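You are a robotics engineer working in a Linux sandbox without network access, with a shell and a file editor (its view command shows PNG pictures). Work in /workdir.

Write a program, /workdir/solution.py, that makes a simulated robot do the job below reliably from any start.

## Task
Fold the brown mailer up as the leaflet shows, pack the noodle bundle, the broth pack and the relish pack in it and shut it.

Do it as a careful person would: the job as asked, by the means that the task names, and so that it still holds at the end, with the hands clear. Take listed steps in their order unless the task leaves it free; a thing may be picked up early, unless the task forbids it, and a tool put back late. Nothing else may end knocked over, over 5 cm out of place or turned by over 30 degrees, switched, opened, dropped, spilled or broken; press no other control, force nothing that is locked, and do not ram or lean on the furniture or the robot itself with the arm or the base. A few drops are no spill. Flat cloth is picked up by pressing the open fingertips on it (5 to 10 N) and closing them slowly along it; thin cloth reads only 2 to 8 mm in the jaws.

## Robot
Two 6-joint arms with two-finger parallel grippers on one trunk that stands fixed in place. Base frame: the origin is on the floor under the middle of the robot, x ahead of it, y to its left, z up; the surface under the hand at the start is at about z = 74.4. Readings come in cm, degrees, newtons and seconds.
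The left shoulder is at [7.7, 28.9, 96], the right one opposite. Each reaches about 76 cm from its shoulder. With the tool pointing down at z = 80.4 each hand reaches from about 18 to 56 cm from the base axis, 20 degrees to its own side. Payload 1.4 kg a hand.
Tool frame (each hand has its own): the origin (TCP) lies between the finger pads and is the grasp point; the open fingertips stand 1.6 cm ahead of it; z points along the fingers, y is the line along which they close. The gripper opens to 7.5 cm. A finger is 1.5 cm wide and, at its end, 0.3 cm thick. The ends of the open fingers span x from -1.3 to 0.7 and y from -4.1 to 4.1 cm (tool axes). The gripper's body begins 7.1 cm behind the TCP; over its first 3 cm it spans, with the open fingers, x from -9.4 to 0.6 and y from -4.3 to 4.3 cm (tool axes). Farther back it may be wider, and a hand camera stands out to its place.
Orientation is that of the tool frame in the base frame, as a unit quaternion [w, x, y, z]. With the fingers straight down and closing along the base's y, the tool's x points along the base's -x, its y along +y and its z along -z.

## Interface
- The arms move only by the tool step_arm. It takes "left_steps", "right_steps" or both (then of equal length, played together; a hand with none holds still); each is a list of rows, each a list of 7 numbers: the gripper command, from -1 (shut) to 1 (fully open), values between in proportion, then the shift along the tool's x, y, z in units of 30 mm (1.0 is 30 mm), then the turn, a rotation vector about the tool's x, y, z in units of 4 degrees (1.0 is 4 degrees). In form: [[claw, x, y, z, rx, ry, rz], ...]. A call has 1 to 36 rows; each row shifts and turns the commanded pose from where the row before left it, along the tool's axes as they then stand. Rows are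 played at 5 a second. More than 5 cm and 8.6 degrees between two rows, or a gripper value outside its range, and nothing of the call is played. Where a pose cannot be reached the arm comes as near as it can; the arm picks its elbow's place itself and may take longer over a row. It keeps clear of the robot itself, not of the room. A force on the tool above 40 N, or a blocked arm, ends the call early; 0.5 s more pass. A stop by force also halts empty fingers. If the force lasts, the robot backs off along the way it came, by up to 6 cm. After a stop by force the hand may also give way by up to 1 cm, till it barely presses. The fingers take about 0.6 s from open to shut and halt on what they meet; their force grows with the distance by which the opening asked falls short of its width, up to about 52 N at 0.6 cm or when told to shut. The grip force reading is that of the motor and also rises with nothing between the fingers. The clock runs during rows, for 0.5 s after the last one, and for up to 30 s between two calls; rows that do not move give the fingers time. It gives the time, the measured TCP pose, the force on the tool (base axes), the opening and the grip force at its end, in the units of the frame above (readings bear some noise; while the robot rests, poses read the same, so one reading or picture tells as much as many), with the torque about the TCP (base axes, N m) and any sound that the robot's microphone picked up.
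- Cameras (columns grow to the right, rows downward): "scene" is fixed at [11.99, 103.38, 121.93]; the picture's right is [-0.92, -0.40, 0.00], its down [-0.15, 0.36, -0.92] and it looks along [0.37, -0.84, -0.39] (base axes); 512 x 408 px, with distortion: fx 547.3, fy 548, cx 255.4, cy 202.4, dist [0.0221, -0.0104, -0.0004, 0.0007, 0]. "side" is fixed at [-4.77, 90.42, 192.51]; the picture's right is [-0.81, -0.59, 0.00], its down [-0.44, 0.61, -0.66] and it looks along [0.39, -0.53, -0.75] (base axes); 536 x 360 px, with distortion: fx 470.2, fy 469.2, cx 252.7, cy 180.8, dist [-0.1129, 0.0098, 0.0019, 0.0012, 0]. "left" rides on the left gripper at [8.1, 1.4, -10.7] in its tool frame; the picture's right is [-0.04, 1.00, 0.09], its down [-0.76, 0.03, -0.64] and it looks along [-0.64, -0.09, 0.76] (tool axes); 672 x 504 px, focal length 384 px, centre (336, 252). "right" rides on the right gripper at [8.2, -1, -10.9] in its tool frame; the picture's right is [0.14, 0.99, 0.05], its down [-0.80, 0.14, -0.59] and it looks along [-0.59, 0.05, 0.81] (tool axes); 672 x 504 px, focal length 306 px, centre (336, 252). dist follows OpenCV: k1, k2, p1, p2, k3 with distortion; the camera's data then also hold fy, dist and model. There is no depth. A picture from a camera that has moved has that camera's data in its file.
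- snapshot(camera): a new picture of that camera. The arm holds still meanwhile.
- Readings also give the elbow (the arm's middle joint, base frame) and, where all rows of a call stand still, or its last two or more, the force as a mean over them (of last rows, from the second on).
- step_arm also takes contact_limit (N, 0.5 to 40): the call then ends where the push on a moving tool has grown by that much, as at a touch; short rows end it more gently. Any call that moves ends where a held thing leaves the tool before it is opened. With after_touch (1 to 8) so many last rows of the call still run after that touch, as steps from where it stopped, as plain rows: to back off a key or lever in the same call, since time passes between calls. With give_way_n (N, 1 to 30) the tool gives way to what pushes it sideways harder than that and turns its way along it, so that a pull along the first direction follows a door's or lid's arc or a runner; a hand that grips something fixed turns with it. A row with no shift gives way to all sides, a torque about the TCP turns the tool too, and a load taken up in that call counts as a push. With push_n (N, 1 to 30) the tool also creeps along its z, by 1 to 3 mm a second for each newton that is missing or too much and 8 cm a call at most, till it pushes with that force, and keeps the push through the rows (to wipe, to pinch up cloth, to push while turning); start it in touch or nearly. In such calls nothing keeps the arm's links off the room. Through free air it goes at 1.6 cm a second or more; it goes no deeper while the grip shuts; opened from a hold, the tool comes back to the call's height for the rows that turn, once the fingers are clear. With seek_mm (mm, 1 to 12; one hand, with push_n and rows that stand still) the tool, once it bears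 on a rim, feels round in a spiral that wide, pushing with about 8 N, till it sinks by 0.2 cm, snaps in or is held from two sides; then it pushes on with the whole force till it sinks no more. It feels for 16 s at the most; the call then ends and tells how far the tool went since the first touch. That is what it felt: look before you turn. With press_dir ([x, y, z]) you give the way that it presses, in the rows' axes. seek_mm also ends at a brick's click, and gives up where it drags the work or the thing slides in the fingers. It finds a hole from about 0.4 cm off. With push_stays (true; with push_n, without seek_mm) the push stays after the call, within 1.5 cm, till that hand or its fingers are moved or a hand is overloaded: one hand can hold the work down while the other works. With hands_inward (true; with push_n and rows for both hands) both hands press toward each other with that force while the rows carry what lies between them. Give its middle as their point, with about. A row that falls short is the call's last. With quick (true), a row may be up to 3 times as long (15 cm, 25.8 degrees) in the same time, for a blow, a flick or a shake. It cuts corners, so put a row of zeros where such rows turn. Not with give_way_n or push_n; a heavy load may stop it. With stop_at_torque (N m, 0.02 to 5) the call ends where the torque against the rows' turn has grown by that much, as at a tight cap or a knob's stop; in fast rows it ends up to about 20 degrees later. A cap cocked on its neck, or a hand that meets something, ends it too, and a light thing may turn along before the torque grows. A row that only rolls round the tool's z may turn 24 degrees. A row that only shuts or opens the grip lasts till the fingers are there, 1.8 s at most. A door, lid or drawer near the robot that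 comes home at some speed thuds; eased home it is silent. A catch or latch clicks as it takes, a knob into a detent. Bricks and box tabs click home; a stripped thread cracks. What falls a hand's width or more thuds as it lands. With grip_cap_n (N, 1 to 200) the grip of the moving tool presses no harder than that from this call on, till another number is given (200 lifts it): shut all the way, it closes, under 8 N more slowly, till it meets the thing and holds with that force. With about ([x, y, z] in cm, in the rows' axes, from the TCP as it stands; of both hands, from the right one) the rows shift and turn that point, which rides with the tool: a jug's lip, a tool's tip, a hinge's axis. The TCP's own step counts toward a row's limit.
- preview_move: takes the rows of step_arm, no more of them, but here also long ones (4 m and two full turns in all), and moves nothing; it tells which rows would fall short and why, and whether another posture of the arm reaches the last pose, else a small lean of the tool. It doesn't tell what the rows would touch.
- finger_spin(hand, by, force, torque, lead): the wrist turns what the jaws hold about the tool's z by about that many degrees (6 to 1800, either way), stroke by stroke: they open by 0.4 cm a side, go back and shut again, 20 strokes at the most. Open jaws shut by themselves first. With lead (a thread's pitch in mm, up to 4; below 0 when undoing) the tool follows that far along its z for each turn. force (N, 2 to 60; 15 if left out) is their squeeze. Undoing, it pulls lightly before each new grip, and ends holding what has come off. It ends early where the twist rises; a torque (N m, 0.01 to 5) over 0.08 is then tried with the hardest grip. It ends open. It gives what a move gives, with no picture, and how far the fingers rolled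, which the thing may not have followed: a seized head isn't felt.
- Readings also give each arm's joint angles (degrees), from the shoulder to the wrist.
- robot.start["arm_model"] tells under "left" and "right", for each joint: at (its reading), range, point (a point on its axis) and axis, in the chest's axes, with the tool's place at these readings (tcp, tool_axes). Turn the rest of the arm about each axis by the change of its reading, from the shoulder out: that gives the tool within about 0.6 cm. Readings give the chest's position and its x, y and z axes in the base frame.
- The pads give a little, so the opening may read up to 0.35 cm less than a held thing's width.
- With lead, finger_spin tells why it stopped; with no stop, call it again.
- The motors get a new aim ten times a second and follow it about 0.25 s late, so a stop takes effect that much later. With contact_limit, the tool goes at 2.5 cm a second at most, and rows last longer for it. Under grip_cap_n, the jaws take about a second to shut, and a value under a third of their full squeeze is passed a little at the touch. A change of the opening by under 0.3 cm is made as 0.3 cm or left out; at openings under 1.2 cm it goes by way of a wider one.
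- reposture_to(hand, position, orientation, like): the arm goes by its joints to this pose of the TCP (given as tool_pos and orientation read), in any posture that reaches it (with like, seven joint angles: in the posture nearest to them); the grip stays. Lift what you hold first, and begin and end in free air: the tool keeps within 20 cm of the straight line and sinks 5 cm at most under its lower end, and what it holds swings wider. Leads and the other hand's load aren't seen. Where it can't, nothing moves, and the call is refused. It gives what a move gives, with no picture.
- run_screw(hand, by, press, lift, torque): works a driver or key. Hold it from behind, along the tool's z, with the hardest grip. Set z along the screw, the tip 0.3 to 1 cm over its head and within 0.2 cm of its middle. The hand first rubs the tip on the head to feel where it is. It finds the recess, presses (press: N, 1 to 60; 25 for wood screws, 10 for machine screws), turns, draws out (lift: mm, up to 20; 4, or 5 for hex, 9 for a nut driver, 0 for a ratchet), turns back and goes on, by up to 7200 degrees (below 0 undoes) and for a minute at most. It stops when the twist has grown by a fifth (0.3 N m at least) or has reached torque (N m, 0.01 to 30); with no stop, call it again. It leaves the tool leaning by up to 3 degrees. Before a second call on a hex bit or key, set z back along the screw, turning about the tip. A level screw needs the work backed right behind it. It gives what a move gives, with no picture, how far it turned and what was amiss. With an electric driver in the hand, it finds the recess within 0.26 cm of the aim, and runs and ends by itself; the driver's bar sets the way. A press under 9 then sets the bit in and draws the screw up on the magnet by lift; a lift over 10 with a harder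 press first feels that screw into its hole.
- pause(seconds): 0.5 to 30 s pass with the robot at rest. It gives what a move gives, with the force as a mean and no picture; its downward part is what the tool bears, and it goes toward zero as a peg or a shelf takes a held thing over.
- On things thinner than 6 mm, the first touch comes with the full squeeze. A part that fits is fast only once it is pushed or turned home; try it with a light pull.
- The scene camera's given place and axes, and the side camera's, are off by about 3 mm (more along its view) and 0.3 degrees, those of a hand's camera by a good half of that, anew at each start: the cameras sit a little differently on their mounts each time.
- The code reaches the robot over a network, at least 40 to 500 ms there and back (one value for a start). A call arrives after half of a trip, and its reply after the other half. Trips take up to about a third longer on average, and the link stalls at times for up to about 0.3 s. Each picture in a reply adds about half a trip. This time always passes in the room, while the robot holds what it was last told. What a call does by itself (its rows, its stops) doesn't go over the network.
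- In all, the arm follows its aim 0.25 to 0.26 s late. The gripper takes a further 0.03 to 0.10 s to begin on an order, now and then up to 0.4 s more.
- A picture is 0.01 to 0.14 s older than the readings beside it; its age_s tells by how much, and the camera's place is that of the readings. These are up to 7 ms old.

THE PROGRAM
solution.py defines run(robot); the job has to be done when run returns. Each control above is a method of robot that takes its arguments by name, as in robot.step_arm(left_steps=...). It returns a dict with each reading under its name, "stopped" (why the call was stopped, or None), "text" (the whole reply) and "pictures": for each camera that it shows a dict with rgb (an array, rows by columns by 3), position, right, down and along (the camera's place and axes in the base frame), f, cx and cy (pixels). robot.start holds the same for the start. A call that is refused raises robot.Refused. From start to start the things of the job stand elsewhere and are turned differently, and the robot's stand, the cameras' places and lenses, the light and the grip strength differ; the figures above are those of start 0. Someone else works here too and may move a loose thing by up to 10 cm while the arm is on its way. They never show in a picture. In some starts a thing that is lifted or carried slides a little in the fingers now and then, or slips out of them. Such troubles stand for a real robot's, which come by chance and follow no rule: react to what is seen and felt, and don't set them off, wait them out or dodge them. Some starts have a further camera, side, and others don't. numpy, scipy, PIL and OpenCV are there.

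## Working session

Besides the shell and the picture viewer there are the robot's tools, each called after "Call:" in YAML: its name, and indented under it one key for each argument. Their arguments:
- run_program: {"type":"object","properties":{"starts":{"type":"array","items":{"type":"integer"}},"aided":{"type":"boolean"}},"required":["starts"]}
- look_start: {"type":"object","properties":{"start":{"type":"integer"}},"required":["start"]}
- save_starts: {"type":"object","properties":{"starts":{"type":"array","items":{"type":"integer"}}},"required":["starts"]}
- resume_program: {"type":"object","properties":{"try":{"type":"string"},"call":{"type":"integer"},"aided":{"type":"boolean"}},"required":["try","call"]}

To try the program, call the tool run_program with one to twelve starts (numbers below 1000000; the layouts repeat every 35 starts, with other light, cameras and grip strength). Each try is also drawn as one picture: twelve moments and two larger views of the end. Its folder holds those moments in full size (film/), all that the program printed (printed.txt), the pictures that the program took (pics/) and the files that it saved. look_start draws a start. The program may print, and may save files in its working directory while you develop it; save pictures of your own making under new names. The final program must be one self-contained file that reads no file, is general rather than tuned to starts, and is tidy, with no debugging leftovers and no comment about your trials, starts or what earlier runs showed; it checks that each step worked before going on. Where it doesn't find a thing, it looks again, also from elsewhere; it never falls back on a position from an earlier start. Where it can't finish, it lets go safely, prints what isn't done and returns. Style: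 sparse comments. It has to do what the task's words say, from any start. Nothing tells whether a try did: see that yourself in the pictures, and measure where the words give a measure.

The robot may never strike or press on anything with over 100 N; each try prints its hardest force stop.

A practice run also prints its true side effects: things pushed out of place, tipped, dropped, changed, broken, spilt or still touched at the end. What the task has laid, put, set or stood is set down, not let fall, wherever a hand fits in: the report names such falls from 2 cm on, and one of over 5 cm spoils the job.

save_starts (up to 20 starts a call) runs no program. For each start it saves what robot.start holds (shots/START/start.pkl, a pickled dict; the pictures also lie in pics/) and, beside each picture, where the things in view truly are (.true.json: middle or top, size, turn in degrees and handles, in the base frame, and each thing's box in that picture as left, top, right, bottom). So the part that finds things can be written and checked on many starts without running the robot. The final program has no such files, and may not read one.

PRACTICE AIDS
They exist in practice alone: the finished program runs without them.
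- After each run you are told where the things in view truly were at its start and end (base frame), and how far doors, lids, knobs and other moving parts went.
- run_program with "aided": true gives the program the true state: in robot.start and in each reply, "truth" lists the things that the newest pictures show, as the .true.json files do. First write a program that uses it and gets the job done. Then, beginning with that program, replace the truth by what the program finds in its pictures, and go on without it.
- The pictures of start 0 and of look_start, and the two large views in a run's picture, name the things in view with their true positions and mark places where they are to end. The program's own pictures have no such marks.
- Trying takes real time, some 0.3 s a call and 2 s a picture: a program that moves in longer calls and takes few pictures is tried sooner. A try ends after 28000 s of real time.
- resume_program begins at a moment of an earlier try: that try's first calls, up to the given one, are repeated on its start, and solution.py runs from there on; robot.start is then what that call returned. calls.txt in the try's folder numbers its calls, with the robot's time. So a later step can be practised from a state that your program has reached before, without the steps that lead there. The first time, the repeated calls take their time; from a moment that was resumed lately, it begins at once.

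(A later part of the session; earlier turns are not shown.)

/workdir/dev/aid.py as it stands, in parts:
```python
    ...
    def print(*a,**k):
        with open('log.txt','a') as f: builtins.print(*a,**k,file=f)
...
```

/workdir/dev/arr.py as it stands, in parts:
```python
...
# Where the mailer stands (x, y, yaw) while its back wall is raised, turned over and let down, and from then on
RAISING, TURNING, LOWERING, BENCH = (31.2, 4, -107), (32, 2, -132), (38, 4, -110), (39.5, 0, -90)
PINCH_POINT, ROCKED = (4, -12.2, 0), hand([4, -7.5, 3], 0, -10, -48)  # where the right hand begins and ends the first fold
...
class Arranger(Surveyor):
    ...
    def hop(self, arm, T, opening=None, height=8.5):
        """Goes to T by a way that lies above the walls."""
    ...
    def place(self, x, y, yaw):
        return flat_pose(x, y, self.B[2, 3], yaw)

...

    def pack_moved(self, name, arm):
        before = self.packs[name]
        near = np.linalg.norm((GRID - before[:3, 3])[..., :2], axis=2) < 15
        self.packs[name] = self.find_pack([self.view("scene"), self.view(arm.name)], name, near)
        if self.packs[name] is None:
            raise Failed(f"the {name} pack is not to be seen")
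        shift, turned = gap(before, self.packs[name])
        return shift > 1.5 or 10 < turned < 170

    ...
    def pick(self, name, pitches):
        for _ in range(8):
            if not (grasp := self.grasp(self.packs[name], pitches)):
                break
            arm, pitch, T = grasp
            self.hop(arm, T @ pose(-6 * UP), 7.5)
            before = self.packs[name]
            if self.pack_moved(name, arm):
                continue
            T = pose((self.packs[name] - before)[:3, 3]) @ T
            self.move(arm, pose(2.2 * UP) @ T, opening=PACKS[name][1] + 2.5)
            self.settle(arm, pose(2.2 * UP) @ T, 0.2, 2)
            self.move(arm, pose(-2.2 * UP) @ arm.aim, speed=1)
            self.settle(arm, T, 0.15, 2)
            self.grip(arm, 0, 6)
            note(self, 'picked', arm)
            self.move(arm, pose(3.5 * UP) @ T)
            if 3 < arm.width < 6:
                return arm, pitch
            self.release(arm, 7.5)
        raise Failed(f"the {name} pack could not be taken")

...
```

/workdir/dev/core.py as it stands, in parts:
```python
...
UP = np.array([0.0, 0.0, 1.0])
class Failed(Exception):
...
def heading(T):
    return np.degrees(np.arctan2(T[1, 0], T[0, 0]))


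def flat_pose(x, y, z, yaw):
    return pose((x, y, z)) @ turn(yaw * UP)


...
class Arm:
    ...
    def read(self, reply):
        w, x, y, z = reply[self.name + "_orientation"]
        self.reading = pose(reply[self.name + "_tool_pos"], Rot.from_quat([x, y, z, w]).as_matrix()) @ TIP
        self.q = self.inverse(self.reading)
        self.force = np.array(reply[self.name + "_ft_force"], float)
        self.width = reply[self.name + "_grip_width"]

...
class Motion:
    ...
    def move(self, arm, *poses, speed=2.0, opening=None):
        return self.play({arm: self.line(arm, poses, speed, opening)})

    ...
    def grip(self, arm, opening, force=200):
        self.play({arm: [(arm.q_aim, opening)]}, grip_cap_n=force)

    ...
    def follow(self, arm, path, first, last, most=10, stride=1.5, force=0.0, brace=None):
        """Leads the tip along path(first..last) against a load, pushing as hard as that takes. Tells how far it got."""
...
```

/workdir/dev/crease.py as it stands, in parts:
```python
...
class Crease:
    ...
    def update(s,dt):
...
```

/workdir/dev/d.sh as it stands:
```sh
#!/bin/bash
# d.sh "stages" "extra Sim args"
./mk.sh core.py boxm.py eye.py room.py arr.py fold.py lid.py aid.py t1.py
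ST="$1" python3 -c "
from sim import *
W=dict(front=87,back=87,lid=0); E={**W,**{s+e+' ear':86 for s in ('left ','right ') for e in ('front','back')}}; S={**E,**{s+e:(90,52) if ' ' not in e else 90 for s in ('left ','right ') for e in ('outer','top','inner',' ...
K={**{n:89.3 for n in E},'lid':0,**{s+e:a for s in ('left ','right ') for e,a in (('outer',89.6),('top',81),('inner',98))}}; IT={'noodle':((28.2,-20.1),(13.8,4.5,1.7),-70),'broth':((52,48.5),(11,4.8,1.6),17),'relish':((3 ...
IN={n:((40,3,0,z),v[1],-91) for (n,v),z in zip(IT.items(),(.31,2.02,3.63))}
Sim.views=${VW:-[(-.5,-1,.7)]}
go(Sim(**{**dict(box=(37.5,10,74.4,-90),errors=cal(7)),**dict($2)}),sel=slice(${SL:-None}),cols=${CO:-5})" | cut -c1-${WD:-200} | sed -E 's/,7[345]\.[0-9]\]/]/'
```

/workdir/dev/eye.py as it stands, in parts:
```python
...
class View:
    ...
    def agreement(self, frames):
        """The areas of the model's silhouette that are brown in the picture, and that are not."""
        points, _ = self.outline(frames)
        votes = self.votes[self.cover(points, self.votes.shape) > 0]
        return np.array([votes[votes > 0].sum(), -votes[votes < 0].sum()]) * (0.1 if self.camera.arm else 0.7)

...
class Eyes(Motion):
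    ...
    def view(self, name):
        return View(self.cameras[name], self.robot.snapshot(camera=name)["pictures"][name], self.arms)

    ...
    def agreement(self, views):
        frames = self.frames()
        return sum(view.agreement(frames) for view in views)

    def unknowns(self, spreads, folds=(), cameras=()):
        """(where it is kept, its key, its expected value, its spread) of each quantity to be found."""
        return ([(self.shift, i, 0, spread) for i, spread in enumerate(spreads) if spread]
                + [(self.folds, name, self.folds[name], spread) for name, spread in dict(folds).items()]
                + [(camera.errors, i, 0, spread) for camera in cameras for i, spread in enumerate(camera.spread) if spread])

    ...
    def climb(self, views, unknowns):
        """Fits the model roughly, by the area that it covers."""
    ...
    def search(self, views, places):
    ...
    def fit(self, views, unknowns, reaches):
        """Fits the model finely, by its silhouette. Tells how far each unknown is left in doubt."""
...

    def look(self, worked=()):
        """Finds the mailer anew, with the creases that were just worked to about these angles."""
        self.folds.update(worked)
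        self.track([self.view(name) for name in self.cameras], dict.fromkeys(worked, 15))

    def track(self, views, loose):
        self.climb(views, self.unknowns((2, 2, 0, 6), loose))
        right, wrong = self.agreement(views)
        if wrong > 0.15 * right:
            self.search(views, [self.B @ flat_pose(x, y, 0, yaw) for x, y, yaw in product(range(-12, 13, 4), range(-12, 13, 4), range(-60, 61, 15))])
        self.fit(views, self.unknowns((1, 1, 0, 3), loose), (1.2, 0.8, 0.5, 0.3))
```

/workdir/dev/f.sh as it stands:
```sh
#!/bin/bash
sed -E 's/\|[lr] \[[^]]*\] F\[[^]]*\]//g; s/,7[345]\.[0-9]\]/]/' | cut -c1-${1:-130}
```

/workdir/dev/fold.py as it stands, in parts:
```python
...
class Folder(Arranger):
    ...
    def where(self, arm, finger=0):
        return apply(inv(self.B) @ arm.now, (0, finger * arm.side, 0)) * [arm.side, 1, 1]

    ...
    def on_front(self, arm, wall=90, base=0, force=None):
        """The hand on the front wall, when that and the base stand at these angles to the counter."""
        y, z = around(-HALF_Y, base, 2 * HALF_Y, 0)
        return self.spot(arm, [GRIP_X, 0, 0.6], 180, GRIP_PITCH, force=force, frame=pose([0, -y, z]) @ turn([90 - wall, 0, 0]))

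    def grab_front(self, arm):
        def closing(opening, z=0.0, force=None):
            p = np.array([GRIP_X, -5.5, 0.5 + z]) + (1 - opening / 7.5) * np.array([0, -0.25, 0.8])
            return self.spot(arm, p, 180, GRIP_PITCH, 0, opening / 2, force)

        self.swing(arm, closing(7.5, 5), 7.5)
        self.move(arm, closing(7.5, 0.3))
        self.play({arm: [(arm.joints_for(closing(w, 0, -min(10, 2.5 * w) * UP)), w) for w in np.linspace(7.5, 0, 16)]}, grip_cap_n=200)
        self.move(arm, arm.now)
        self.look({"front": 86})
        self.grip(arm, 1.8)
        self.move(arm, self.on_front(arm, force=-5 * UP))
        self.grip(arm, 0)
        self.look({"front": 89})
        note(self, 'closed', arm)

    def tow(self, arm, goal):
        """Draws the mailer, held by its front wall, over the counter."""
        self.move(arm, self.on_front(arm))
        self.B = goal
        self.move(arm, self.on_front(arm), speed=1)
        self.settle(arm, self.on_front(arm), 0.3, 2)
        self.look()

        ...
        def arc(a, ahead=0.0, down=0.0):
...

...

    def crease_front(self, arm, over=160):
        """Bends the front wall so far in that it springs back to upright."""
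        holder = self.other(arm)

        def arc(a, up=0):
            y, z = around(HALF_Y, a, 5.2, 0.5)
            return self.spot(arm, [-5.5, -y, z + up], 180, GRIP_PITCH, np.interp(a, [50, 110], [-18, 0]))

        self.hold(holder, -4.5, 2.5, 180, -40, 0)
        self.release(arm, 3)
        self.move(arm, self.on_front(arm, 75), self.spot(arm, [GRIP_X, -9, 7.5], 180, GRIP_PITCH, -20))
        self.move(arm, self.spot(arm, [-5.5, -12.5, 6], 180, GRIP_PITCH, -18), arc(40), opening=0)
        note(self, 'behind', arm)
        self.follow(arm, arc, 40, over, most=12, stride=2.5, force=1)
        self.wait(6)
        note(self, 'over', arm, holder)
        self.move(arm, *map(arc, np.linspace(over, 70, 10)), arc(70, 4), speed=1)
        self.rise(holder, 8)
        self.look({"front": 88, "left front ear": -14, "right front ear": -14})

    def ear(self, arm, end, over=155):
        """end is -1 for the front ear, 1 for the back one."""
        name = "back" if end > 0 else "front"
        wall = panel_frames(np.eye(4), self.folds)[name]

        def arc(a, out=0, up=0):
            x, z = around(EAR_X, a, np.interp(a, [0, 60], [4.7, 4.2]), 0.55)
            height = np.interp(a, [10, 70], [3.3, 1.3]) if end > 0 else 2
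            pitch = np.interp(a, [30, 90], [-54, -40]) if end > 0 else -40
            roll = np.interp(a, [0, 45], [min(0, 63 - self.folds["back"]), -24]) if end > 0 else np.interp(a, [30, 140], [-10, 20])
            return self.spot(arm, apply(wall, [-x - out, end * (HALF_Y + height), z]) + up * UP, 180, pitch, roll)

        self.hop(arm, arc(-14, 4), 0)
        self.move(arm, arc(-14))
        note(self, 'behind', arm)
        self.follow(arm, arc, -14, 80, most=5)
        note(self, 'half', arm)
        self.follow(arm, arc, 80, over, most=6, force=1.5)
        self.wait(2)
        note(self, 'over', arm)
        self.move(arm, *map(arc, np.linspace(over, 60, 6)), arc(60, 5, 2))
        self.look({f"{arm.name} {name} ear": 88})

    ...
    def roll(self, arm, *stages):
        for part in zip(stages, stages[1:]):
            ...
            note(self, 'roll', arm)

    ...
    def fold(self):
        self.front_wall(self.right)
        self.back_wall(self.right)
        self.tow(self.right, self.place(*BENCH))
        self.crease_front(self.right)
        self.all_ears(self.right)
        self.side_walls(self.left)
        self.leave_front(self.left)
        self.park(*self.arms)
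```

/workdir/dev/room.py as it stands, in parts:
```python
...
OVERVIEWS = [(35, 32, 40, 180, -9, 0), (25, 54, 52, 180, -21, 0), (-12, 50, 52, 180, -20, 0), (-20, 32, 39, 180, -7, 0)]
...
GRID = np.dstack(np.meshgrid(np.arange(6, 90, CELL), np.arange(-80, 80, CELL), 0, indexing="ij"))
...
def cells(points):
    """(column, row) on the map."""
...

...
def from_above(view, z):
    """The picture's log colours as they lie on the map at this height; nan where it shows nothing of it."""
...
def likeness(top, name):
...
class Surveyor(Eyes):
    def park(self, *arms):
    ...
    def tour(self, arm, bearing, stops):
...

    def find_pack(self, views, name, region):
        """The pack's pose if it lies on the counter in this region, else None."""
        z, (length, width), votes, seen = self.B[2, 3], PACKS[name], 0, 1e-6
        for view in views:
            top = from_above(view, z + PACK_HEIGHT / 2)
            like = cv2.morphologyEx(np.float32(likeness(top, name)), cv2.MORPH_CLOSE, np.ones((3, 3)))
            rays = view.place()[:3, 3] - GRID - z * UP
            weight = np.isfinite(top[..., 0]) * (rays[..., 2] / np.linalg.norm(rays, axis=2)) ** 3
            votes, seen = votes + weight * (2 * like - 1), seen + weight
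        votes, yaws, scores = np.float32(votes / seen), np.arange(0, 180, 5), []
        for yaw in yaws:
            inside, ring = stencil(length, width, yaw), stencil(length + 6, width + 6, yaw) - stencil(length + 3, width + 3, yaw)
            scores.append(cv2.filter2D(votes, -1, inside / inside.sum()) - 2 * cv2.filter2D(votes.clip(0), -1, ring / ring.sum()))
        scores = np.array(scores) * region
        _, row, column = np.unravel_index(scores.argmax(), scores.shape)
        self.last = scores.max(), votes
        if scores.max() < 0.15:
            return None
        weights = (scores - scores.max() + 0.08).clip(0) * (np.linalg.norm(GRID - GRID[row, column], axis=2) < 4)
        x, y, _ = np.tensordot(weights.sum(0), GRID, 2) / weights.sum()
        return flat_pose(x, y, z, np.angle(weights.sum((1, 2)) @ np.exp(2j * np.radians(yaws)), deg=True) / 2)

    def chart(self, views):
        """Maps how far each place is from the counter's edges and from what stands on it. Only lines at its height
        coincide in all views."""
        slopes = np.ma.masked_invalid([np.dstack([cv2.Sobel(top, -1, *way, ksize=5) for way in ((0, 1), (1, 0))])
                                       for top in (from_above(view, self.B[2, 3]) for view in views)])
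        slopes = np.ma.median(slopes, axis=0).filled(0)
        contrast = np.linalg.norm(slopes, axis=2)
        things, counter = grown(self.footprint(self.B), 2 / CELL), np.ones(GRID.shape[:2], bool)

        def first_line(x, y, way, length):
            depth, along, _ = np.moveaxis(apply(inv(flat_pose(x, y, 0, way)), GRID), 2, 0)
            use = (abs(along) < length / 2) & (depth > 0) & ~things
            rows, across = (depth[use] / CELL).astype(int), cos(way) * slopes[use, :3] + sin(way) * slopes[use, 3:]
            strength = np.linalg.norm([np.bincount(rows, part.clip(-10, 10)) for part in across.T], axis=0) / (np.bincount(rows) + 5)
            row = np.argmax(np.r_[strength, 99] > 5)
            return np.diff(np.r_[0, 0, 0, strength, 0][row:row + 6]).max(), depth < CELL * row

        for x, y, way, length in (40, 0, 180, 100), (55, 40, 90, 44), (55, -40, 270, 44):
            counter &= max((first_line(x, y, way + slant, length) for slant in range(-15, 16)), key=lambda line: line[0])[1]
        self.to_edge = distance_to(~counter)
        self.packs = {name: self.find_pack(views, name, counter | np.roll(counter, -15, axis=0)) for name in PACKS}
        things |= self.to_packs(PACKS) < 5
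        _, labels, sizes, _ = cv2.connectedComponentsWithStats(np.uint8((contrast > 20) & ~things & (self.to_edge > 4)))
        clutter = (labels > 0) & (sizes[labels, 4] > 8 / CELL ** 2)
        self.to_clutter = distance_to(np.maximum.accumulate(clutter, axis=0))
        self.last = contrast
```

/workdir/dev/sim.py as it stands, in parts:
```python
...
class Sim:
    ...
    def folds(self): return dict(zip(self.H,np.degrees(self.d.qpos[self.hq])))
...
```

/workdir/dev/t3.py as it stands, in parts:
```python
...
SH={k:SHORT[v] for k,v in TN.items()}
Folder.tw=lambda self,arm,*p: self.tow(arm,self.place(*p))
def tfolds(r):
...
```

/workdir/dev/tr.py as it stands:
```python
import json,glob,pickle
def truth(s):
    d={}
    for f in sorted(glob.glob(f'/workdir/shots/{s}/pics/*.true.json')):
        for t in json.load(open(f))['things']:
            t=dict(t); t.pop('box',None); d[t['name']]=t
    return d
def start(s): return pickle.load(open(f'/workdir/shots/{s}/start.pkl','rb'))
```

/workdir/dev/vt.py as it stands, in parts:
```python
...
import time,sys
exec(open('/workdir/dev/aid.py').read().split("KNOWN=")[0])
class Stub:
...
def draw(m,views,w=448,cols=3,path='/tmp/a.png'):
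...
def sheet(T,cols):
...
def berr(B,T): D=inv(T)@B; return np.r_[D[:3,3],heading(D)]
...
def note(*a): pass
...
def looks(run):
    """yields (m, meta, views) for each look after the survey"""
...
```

```bash
cd /workdir/dev && cat py && cat > /tmp/l1.py <<'E'
from vt import *
for m,M,V in looks('053_start18'):
    if M['tag']=='raise_side':
        m.B=M['B']; m.folds=dict(M['folds']); v=V(); print(berr(m.B,M['T'])); m.track(v,dict.fromkeys(M['loose'],15)); print(berr(m.B,M['T']),{k:(round(m.folds[k]),round(a)) for k,a in M['F'].items()})
        T=draw(m,v,w=560,path=None); m.B=M['T']; m.folds.update(M['F']); sheet(T+draw(m,v,w=560,path=None),3)
E
./py /tmp/l1.py
```

```text
#!/bin/bash
cd /workdir/dev; PYTHONPATH=/workdir/dev:$PYTHONPATH python3 "$@"
[-0.31 -0.1   0.    0.35]
[ 0.13 -1.08  0.    2.88] {'front': (94, 91), 'back': (68, 72), 'left front ear': (-36, -37), 'left back ear': (84, 84), 'left outer': (39, 43), 'left top': (12, 17), 'left inner': (4, 1), 'right front ear': (-35, -35), 'right back ear': (90, 86), 'right outer': (0, 0), 'right top': (0, 0)}
```

View /tmp/a.png

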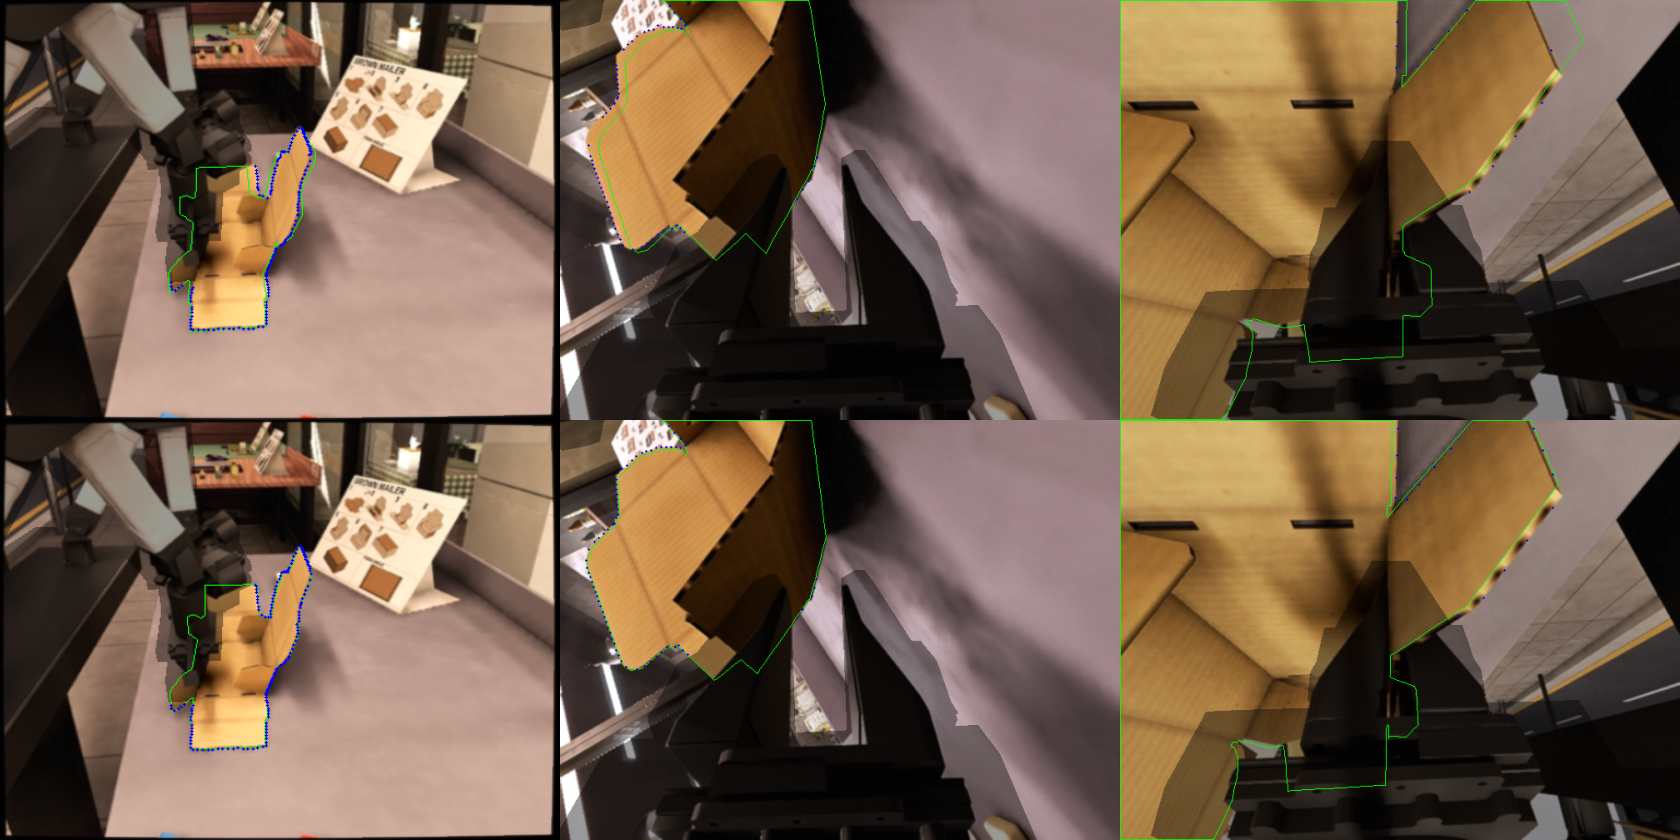

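```bash
cd /workdir/dev && python3 - <<'E'
s=open('eye.py').read()
old=s[s.index("    def look(self, worked=()):"):]
new='''    def scan(self, views, name):
        """Gives up a crease's expected angle if another one explains the pictures much better."""
        def score(angle):
            self.folds[name] = angle
            return self.agreement(views) @ (1, -1) - min(10, abs(angle - expected) / 3)

        expected = self.folds[name]
        self.folds[name] = max([expected, *range(-50, 120, 10)], key=score)

    def look(self, worked=()):
        """Finds the mailer anew, with the creases that were just worked to about these angles."""
        self.folds.update(worked)
        self.track([self.view(name) for name in self.cameras], dict.fromkeys(worked, 15))

    def track(self, views, worked):
        self.climb(views, self.unknowns((2, 2, 0, 6), worked))
        right, wrong = self.agreement(views)
        if wrong > 0.15 * right:
            self.search(views, [self.B @ flat_pose(x, y, 0, yaw) for x, y, yaw in product(range(-12, 13, 4), range(-12, 13, 4), range(-60, 61, 15))])
        for name in worked:
            self.scan(views, name)
        loose = {name: 1.5 + 3 * (abs(angle) > 8) for name, angle in self.folds.items()}
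        self.fit(views, self.unknowns((1, 1, 0, 3), loose | worked), (1.2, 0.8, 0.5, 0.3))
'''
open('eye.py','w').write(s.replace(old,new))
E
cat > le.py <<'E'
from vt import *
for run in sys.argv[1:]:
    print(run); own=None
    for m,M,V in looks(run):
        if M['pack'] or M['T'] is None: continue
        own=own or dict(M['folds']); m.B=M['B']; own.update({k:M['folds'][k] for k in M['loose']}); m.folds=own; t=time.time(); v=V(); m.track(v,dict.fromkeys(M['loose'],15))
        print(' ',M['tag'],berr(m.B,M['T'])[[0,1,3]].round(1),*[f'{SH[k]}{m.folds[k]:.0f}/{a:.0f}' for k,a in M['F'].items() if abs(m.folds[k]-a)>3.5],'%.1fs'%(time.time()-t))
E
python3 --version; ./py le.py 053_start18 053_start7
```

```text
Python 3.13.15
053_start18
  moved [-0.1  0.  -0. ] 0.3s
  slide_blank [-0.1 -0.  -0.3] 0.3s
  moved [-0.   0.  -0.3] 0.3s
  slide_blank [-0.1 -0.  -0.3] 0.3s
  pinch_up [-0.  -0.1 -0.1] 0.3s
  pinch_up [-0.1 -0.1  0.1] 0.3s
  grab_front [-0.2 -0.1  0.2] 0.3s
  grab_front [-0.1 -0.1  0. ] 0.3s
  tow [-0.2  0.1 -0. ] 0.2s
  back_wall [-0.1 -0.  -0.3] 0.3s
  tow [-0.1  0.1 -0.1] 0.2sTraceback (most recent call last):
  File "/workdir/dev/le.py", line 7, in <module>
    print(' ',M['tag'],berr(m.B,M['T'])[[0,1,3]].round(1),*[f'{SH[k]}{m.folds[k]:.0f}/{a:.0f}' for k,a in M['F'].items() if abs(m.folds[k]-a)>3.5],'%.1fs'%(time.time()-t))
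                                                               ^^
NameError: name 'SH' is not defined
```

```bash
cd /workdir/dev && cat >> vt.py <<'E'
_s=open('/workdir/dev/aid.py').read(); exec(_s[_s.index("TN={"):_s.index("Folder.tw=")])
E
./py le.py 053_start18 053_start7 | grep -v -E "moved|slide_b|pinch"
```

```text
Traceback (most recent call last):
  File "/workdir/dev/le.py", line 1, in <module>
    from vt import *
  File "/workdir/dev/vt.py", line 55, in <module>
    _s=open('/workdir/dev/aid.py').read(); exec(_s[_s.index("TN={"):_s.index("Folder.tw=")])
                                                   ~~~~~~~~^^^^^^^^
ValueError: substring not found
```

```bash
cd /workdir/dev && sed -i "\$s#dev/aid.py#dev/t3.py#" vt.py && ./py le.py 053_start18 053_start7 | grep -v -E "moved|slide_b|pinch"
```

```text
053_start18
  grab_front [-0.2 -0.1  0.2] 0.3s
  grab_front [-0.1 -0.1  0. ] 0.3s
  tow [-0.2  0.1 -0. ] 0.2s
  back_wall [-0.1 -0.  -0.3] 0.3s
  tow [-0.1  0.1 -0.1] 0.2s
  crease_front [ 0.2 -0.2 -0. ] LFe-31/-35 0.3s
  take_front [-0.1 -0.1  0.1] 0.2s
  ear [-0.  -0.1  0.2] 0.3s
  ear [ 0.  -0.1  0.2] 0.3s
  take_front [ 0.  -0.1  0.2] 0.2s
  ear [-0.  -0.   0.3] 0.3s
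  ear [-0.  -0.  -0.1] 0.3s
  raise_side [ 0.1 -0.   0.2] Lt12/17 0.3s
  prop_back [ 0.1 -0.1  0.3] Lt12/17 0.3s
  prop_back [ 0.1 -0.   0.2] Lt12/17 0.3s
053_start7
  grab_front [-0.3  0.   0.1] 0.3s
  grab_front [-0.1  0.  -0.1] 0.4s
  tow [-0.2  0.2 -0.5] 0.2s
  back_wall [-0.1 -0.  -0.2] 0.3s
  tow [-0.1  0.2 -0.2] 0.2s
  crease_front [ 0.1 -0.1  0.1] 0.4s
  take_front [-0.2  0.   0. ] 0.2s
  ear [-0.1  0.2  0.4] RFe88/63 0.3s
  ear [-0.1  0.1  0.2] RFe88/63 RBe88/83 0.3s
  take_front [-0.  -0.   0.3] RFe88/63 RBe88/83 0.3s
  ear [-0. -0. -0.] RFe88/63 RBe88/83 0.3s
  ear [0. 0. 0.] RFe88/64 RBe88/83 0.3s
  raise_side [ 0.1 -0.1  0.5] LFe-29/-34 Lt13/18 RFe88/64 RBe88/83 0.4s
  prop_back [ 0.1 -0.1  0.5] LFe-30/-34 Lt13/18 RFe88/64 RBe89/83 0.3s
  prop_back [0.  0.  0.3] Lt13/18 RFe88/64 0.3s
```

```bash
cd /workdir/dev && python3 - <<'E'
def sub(f,a,b,n=1):
    s=open(f).read(); assert s.count(a)>=1,(f,a); open(f,'w').write(s.replace(a,b) if n==0 else s.replace(a,b,n))
open('ed.py','w').write('''def sub(f,a,b,n=1):
    s=open(f).read(); assert s.count(a)>=1,(f,a); open(f,'w').write(s.replace(a,b) if n==0 else s.replace(a,b,n))
def between(f,a,b,new):
    s=open(f).read(); i=s.index(a); j=s.index(b,i+1) if b else len(s); open(f,'w').write(s[:i]+new+s[j:])
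''')
sub('fold.py','def crease_front(self, arm, over=160)','def crease_front(self, arm, over=152)')
sub('fold.py','''        self.hop(arm, arc(-14, 4), 0)
        self.move(arm, arc(-14))
        note(self, 'behind', arm)
        self.follow(arm, arc, -14, 80, most=5)
''','''        first = min(0, self.folds[f"{arm.name} {name} ear"]) - 14
        self.hop(arm, arc(first, 4), 0)
        self.move(arm, arc(first))
        note(self, 'behind', arm)
        self.follow(arm, arc, first, 80, most=5)
''')
sub('fold.py','''        self.grip(arm, 0)
        self.look()

    def leave_front''','''        self.grip(arm, 0)
        self.move(arm, self.on_front(arm, force=-8 * UP))
        self.look()

    def leave_front''')
sub('fold.py','''        self.leave_front(self.left)
        self.park''','''        self.tow(self.left, self.place(*PACKING))
        self.leave_front(self.left)
        self.park''')
sub('arr.py','''RAISING, TURNING, LOWERING, BENCH = (31.2, 4, -107), (32, 2, -132), (38, 4, -110), (39.5, 0, -90)''','''RAISING, TURNING, LOWERING, BENCH, PACKING = (31.2, 4, -107), (32, 2, -132), (36, 1, -110), (39.5, 0, -90), (43, 0, -90)''')
sub('arr.py','''        self.packs[name] = self.find_pack([self.view("scene"), self.view(arm.name)], name, near)
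        if self.packs[name] is None:
            raise Failed(f"the {name} pack is not to be seen")
''','''        self.packs[name] = self.find_pack([self.view("scene"), self.view(arm.name)], name, near)
        if self.packs[name] is None:
            self.seek_pack(name)
            return True
''')
sub('arr.py','''    def pack_moved(self''','''    def seek_pack(self, name):
        views = []
        for arm in self.arms:
            self.park(*self.arms)
            views += [self.view("scene"), *self.tour(arm, 0, OVERVIEWS)]
        self.park(*self.arms)
        self.packs[name] = self.find_pack(views, name)
        if self.packs[name] is None:
            raise Failed(f"the {name} pack is not to be seen")

    def pack_moved(self''')
sub('arr.py','''        self.pack_moved(name, arm)

    def arrange''','''        self.pack_moved(name, arm)
        self.park(arm)

    def arrange''')
sub('room.py','def find_pack(self, views, name, region):','def find_pack(self, views, name, region=True):')
sub('room.py','scores = np.array(scores) * region','scores = np.array(scores) * (region & (self.to_edge + np.roll(self.to_edge, -15, axis=0) > 0))')
sub('room.py','self.find_pack(views, name, counter | np.roll(counter, -15, axis=0))','self.find_pack(views, name)')
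E
cat > /tmp/l2.py <<'E'
from vt import *
T=[]
for run in ('053_start28','053_start18','053_start7','052_start28'):
  for m,M,V in looks(run):
    if M['pack'] in('broth','relish') and M['T']:
        m.B=M['B']; v=V(); c=np.array(M['T']['centre']); near=np.linalg.norm((GRID-c)[...,:2],axis=2)<15
        P=m.find_pack(v,M['pack'],near); print(M['pack'],P[:2,3],heading(P),c,M['T']['yaw'],m.last[0])
        i,j=cells(c)[::-1].astype(int); w=np.s_[i-30:i+30,j-30:j+30]
        if len(T)<32:
          for u in v:
            top=from_above(u,m.B[2,3]+.8); T+=[np.nan_to_num(np.exp(top[w])).clip(0,255).astype('u1'),np.dstack([likeness(top,M['pack'])[w],top[w][...,1]>5.5,top[w][...,1]>5.3]).astype('u1')*255]
sheet([cv2.resize(t,None,fx=3,fy=3) for t in T],8)
E
./py /tmp/l2.py
```

```text
broth [ 21.87 -35.27] -88.56332881748114 [ 22.8 -35.1  75.7] -88.0 0.5054842
broth [ 35.69 -31.34] 80.31145886005959 [ 37.3 -29.2  73.8] -101.0 0.99993324
broth [ 35.73 -31.12] 79.71720674790058 [ 35.6 -31.1  73.8] -101.0 0.99929976
broth [ 38.49 -43.89] -23.5348565277167 [ 37.4 -43.   73.8] 157.0 0.83440554
relish [ 57.4  -17.71] -13.944199573900267 [ 57.8 -17.4  73.8] 165.0 0.67749316
relish [ 52.15 -43.57] -15.234476843309505 [ 51.6 -42.9  73.8] 164.0 0.8226402
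relish [ 39.25 -38.88] 29.302603755214157 [ 38.9 -39.1  75.6] -151.0 0.99430585
relish [ 33.42 -44.31] -26.97621704100647 [ 33.1 -44.3  75.6] 152.0 0.97848815
relish [ 21.8  -22.64] -16.718256494350104 [ 22.6 -23.   75.7] 170.0 0.73667043
relish [ 21.89 -22.64] -10.221503779607506 [ 22.6 -23.   75.7] 170.0 0.77048004
relish [ 21.79 -22.63] -15.89485516389723 [ 22.6 -23.   75.7] 170.0 0.7384403
relish [ 33.2  -45.23] -30.08079597177436 [ 33.7 -45.5  75.7] 151.0 0.9716764
broth [ 22.13 -35.38] -87.79640921110006 [ 22.8 -35.1  75.7] -88.0 0.88520133
broth [ 19.23 -39.95] -87.42039299906763 [ 20.1 -40.1  75.7] -89.0 0.33194816
broth [ 19.38 -40.04] -86.1315637296438 [ 20.1 -40.1  75.7] -89.0 0.44364825
```

View /tmp/a.png

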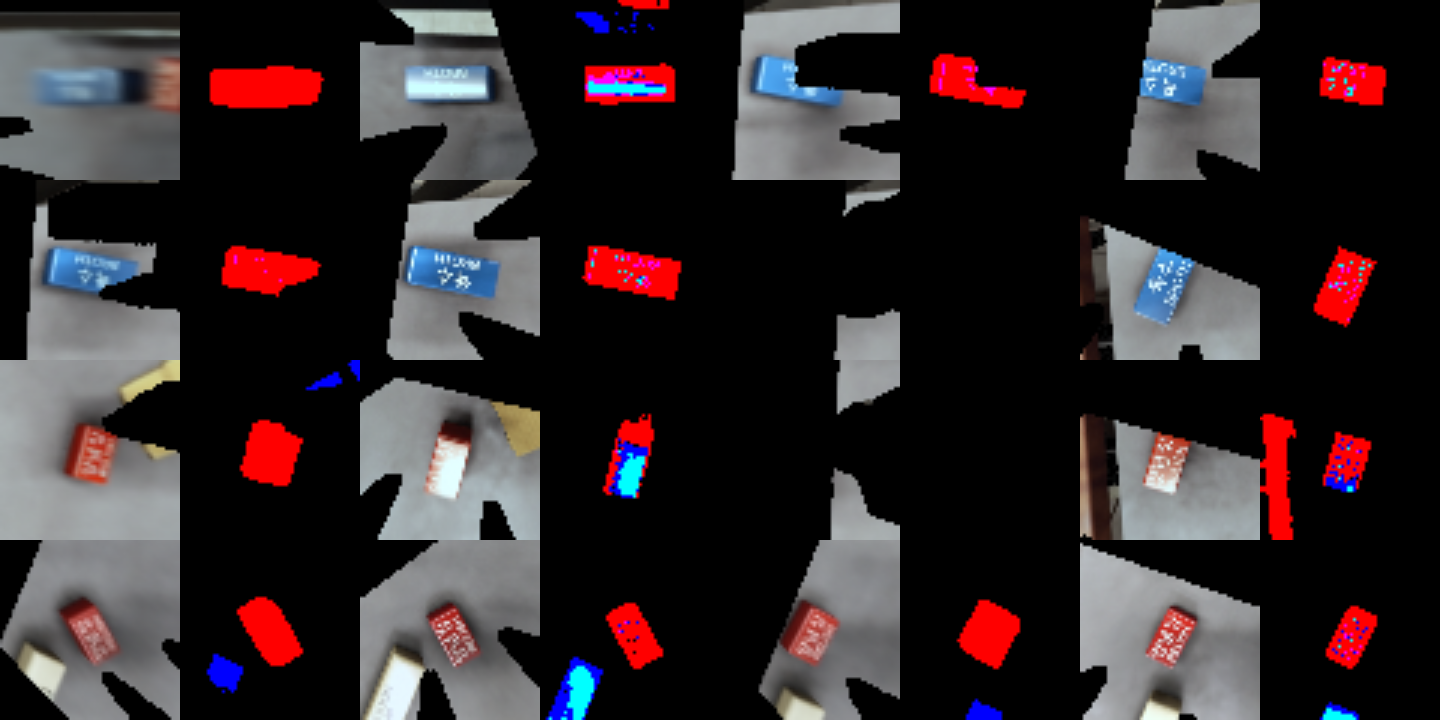

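```bash
cd /workdir/dev && python3 - <<'E'
from ed import *
sub('room.py','''            like = cv2.morphologyEx(np.float32(likeness(top, name)), cv2.MORPH_CLOSE, np.ones((3, 3)))
''','''            like, glary = (cv2.morphologyEx(np.float32(likeness(top, name)), cv2.MORPH_CLOSE, np.ones((n, n))) for n in (3, 9))
            like = np.where(top[..., 1] > 5.2, glary, like)
''')
E
./py /tmp/l2.py | awk '{print $1,$2,$3,$4,$NF}' | tr '\n' ';'; time WD=250 ./d.sh "pack('noodle') pack('broth') pack('relish') shut(R)" "box=(43,0,74.4,-90),lock=1,items=IT,folds=K" | ./f.sh 200
```

```text
broth [ 21.86 -35.42] 0.93320245;broth [ 35.69 -31.34] 0.99993324;broth [ 35.73 -31.12] 0.99929976;broth [ 38.49 -43.89] 0.83440554;relish [ 57.7 -17.62] 0.9911089;relish [ 52.44 -43.68] 0.88057303;relish [ 39.25 -38.88] 0.99430585;relish [ 33.42 -44.31] 0.97848815;relish [ 21.8 -22.64] 0.73667043;relish [ 21.89 -22.64] 0.77048004;relish [ 21.79 -22.63] 0.7384403;relish [ 33.2 -45.23] 0.9716764;broth [ 22.13 -35.38] 0.9181587;broth [ 19.26 -40.28] 0.9395877;broth [ 19.33 -40.24] 0.9144964;run t1 box[43.0,-0.0]-90/0 F89 B89 LFe90 RFe90 LBe90 RBe90 Lo90 Lt81 Li98 Ro90 Rt81 Ri98
picked t10 box[42.9,-0.0]-90/0  w4.50/0 R:noodle
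down t17 box[42.9,0.0]-90/0  w4.49/0 R:noodle
pack t23 box[42.9,0.0]-90/0 R:noodle
   noodle [-0.3  0.1  0.3] 0 broth [-49.2   9.1  -0. ] 103 relish [40.  -4.  -0.1] -66
picked t31 box[42.9,0.0]-90/0  w4.79/0 L:broth
down t40 box[42.9,-0.0]-90/0  w4.79/0 L:broth
pack t46 box[42.9,-0.0]-90/0 L:broth
   noodle [-0.2  0.1  0.4] 0 broth [ 0.2 -0.   2. ] -0 relish [40.8 -4.  -0. ] -70
picked t55 box[42.9,-0.0]-90/0  w4.20/0 R:relish
down t63 box[43.0,-0.0]-90/0  w4.19/0 R:relish
pack t69 box[43.0,-0.0]-90/0 R:relish
   noodle [-0.2  0.1  0.4] 1 broth [ 0.1 -0.1  2. ] 0 relish [-0.  -0.2  3.7] 1
take_lid t74 box[43.2,-0.0]-90/0 R:lid R:right wing
pressing t79 box[43.0,-0.1]-89/0 Lw28 Rw1  L:left wing R:lid R:right wing
pressing t82 box[43.1,-0.0]-90/0 lid1 Lw93  L:left wing R:lid R:right wing
pressing t85 box[43.2,-0.0]-90/0 Lw133 Rw-0  L:left wing R:lid R:right wing
pressing t88 box[43.2,-0.1]-90/0 Lw170  w0.73/0 L:left wing L:lid R:lid R:right wing
clamped t90 box[43.1,-0.1]-90/0 Lw179  w0.29/0 L:left wing L:lid R:lid R:right wing
leave_lid t94 box[43.2,-0.2]-90/0 L:left wing L:lid R(5):right wing R:lid R:right wing
pressing t98 box[43.1,-0.1]-90/0 Rw30  L:left wing L:lid R:right wing
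pressing t101 box[43.1,-0.1]-90/0 Rw94  L:left wing L:lid R:right wing
pressing t104 box[43.2,-0.1]-89/0 Rw131  L:left wing L:lid R:right wing
pressing t107 box[43.2,-0.1]-90/0 Rw169  w0.73/0 L:left wing L:lid R:lid R:right wing
clamped t109 box[43.2,-0.1]-90/0 Rw179  w0.28/0 L:left wing L:lid R:lid R:right wing
leave_lid t113 box[43.2,-0.1]-90/0 Lw107 L:left wing L:lid R:lid R:right wing
leave_lid t117 box[44.0,0.8]-88/0 lid0 Rw107 R:lid R:right wing
FAILED the right hand cannot reach [49.7 -5.1 99.4] [ 19.  57.  17.  94.  49. -66.]
real	0m19.323s
user	0m19.452s
sys	0m0.046s
```

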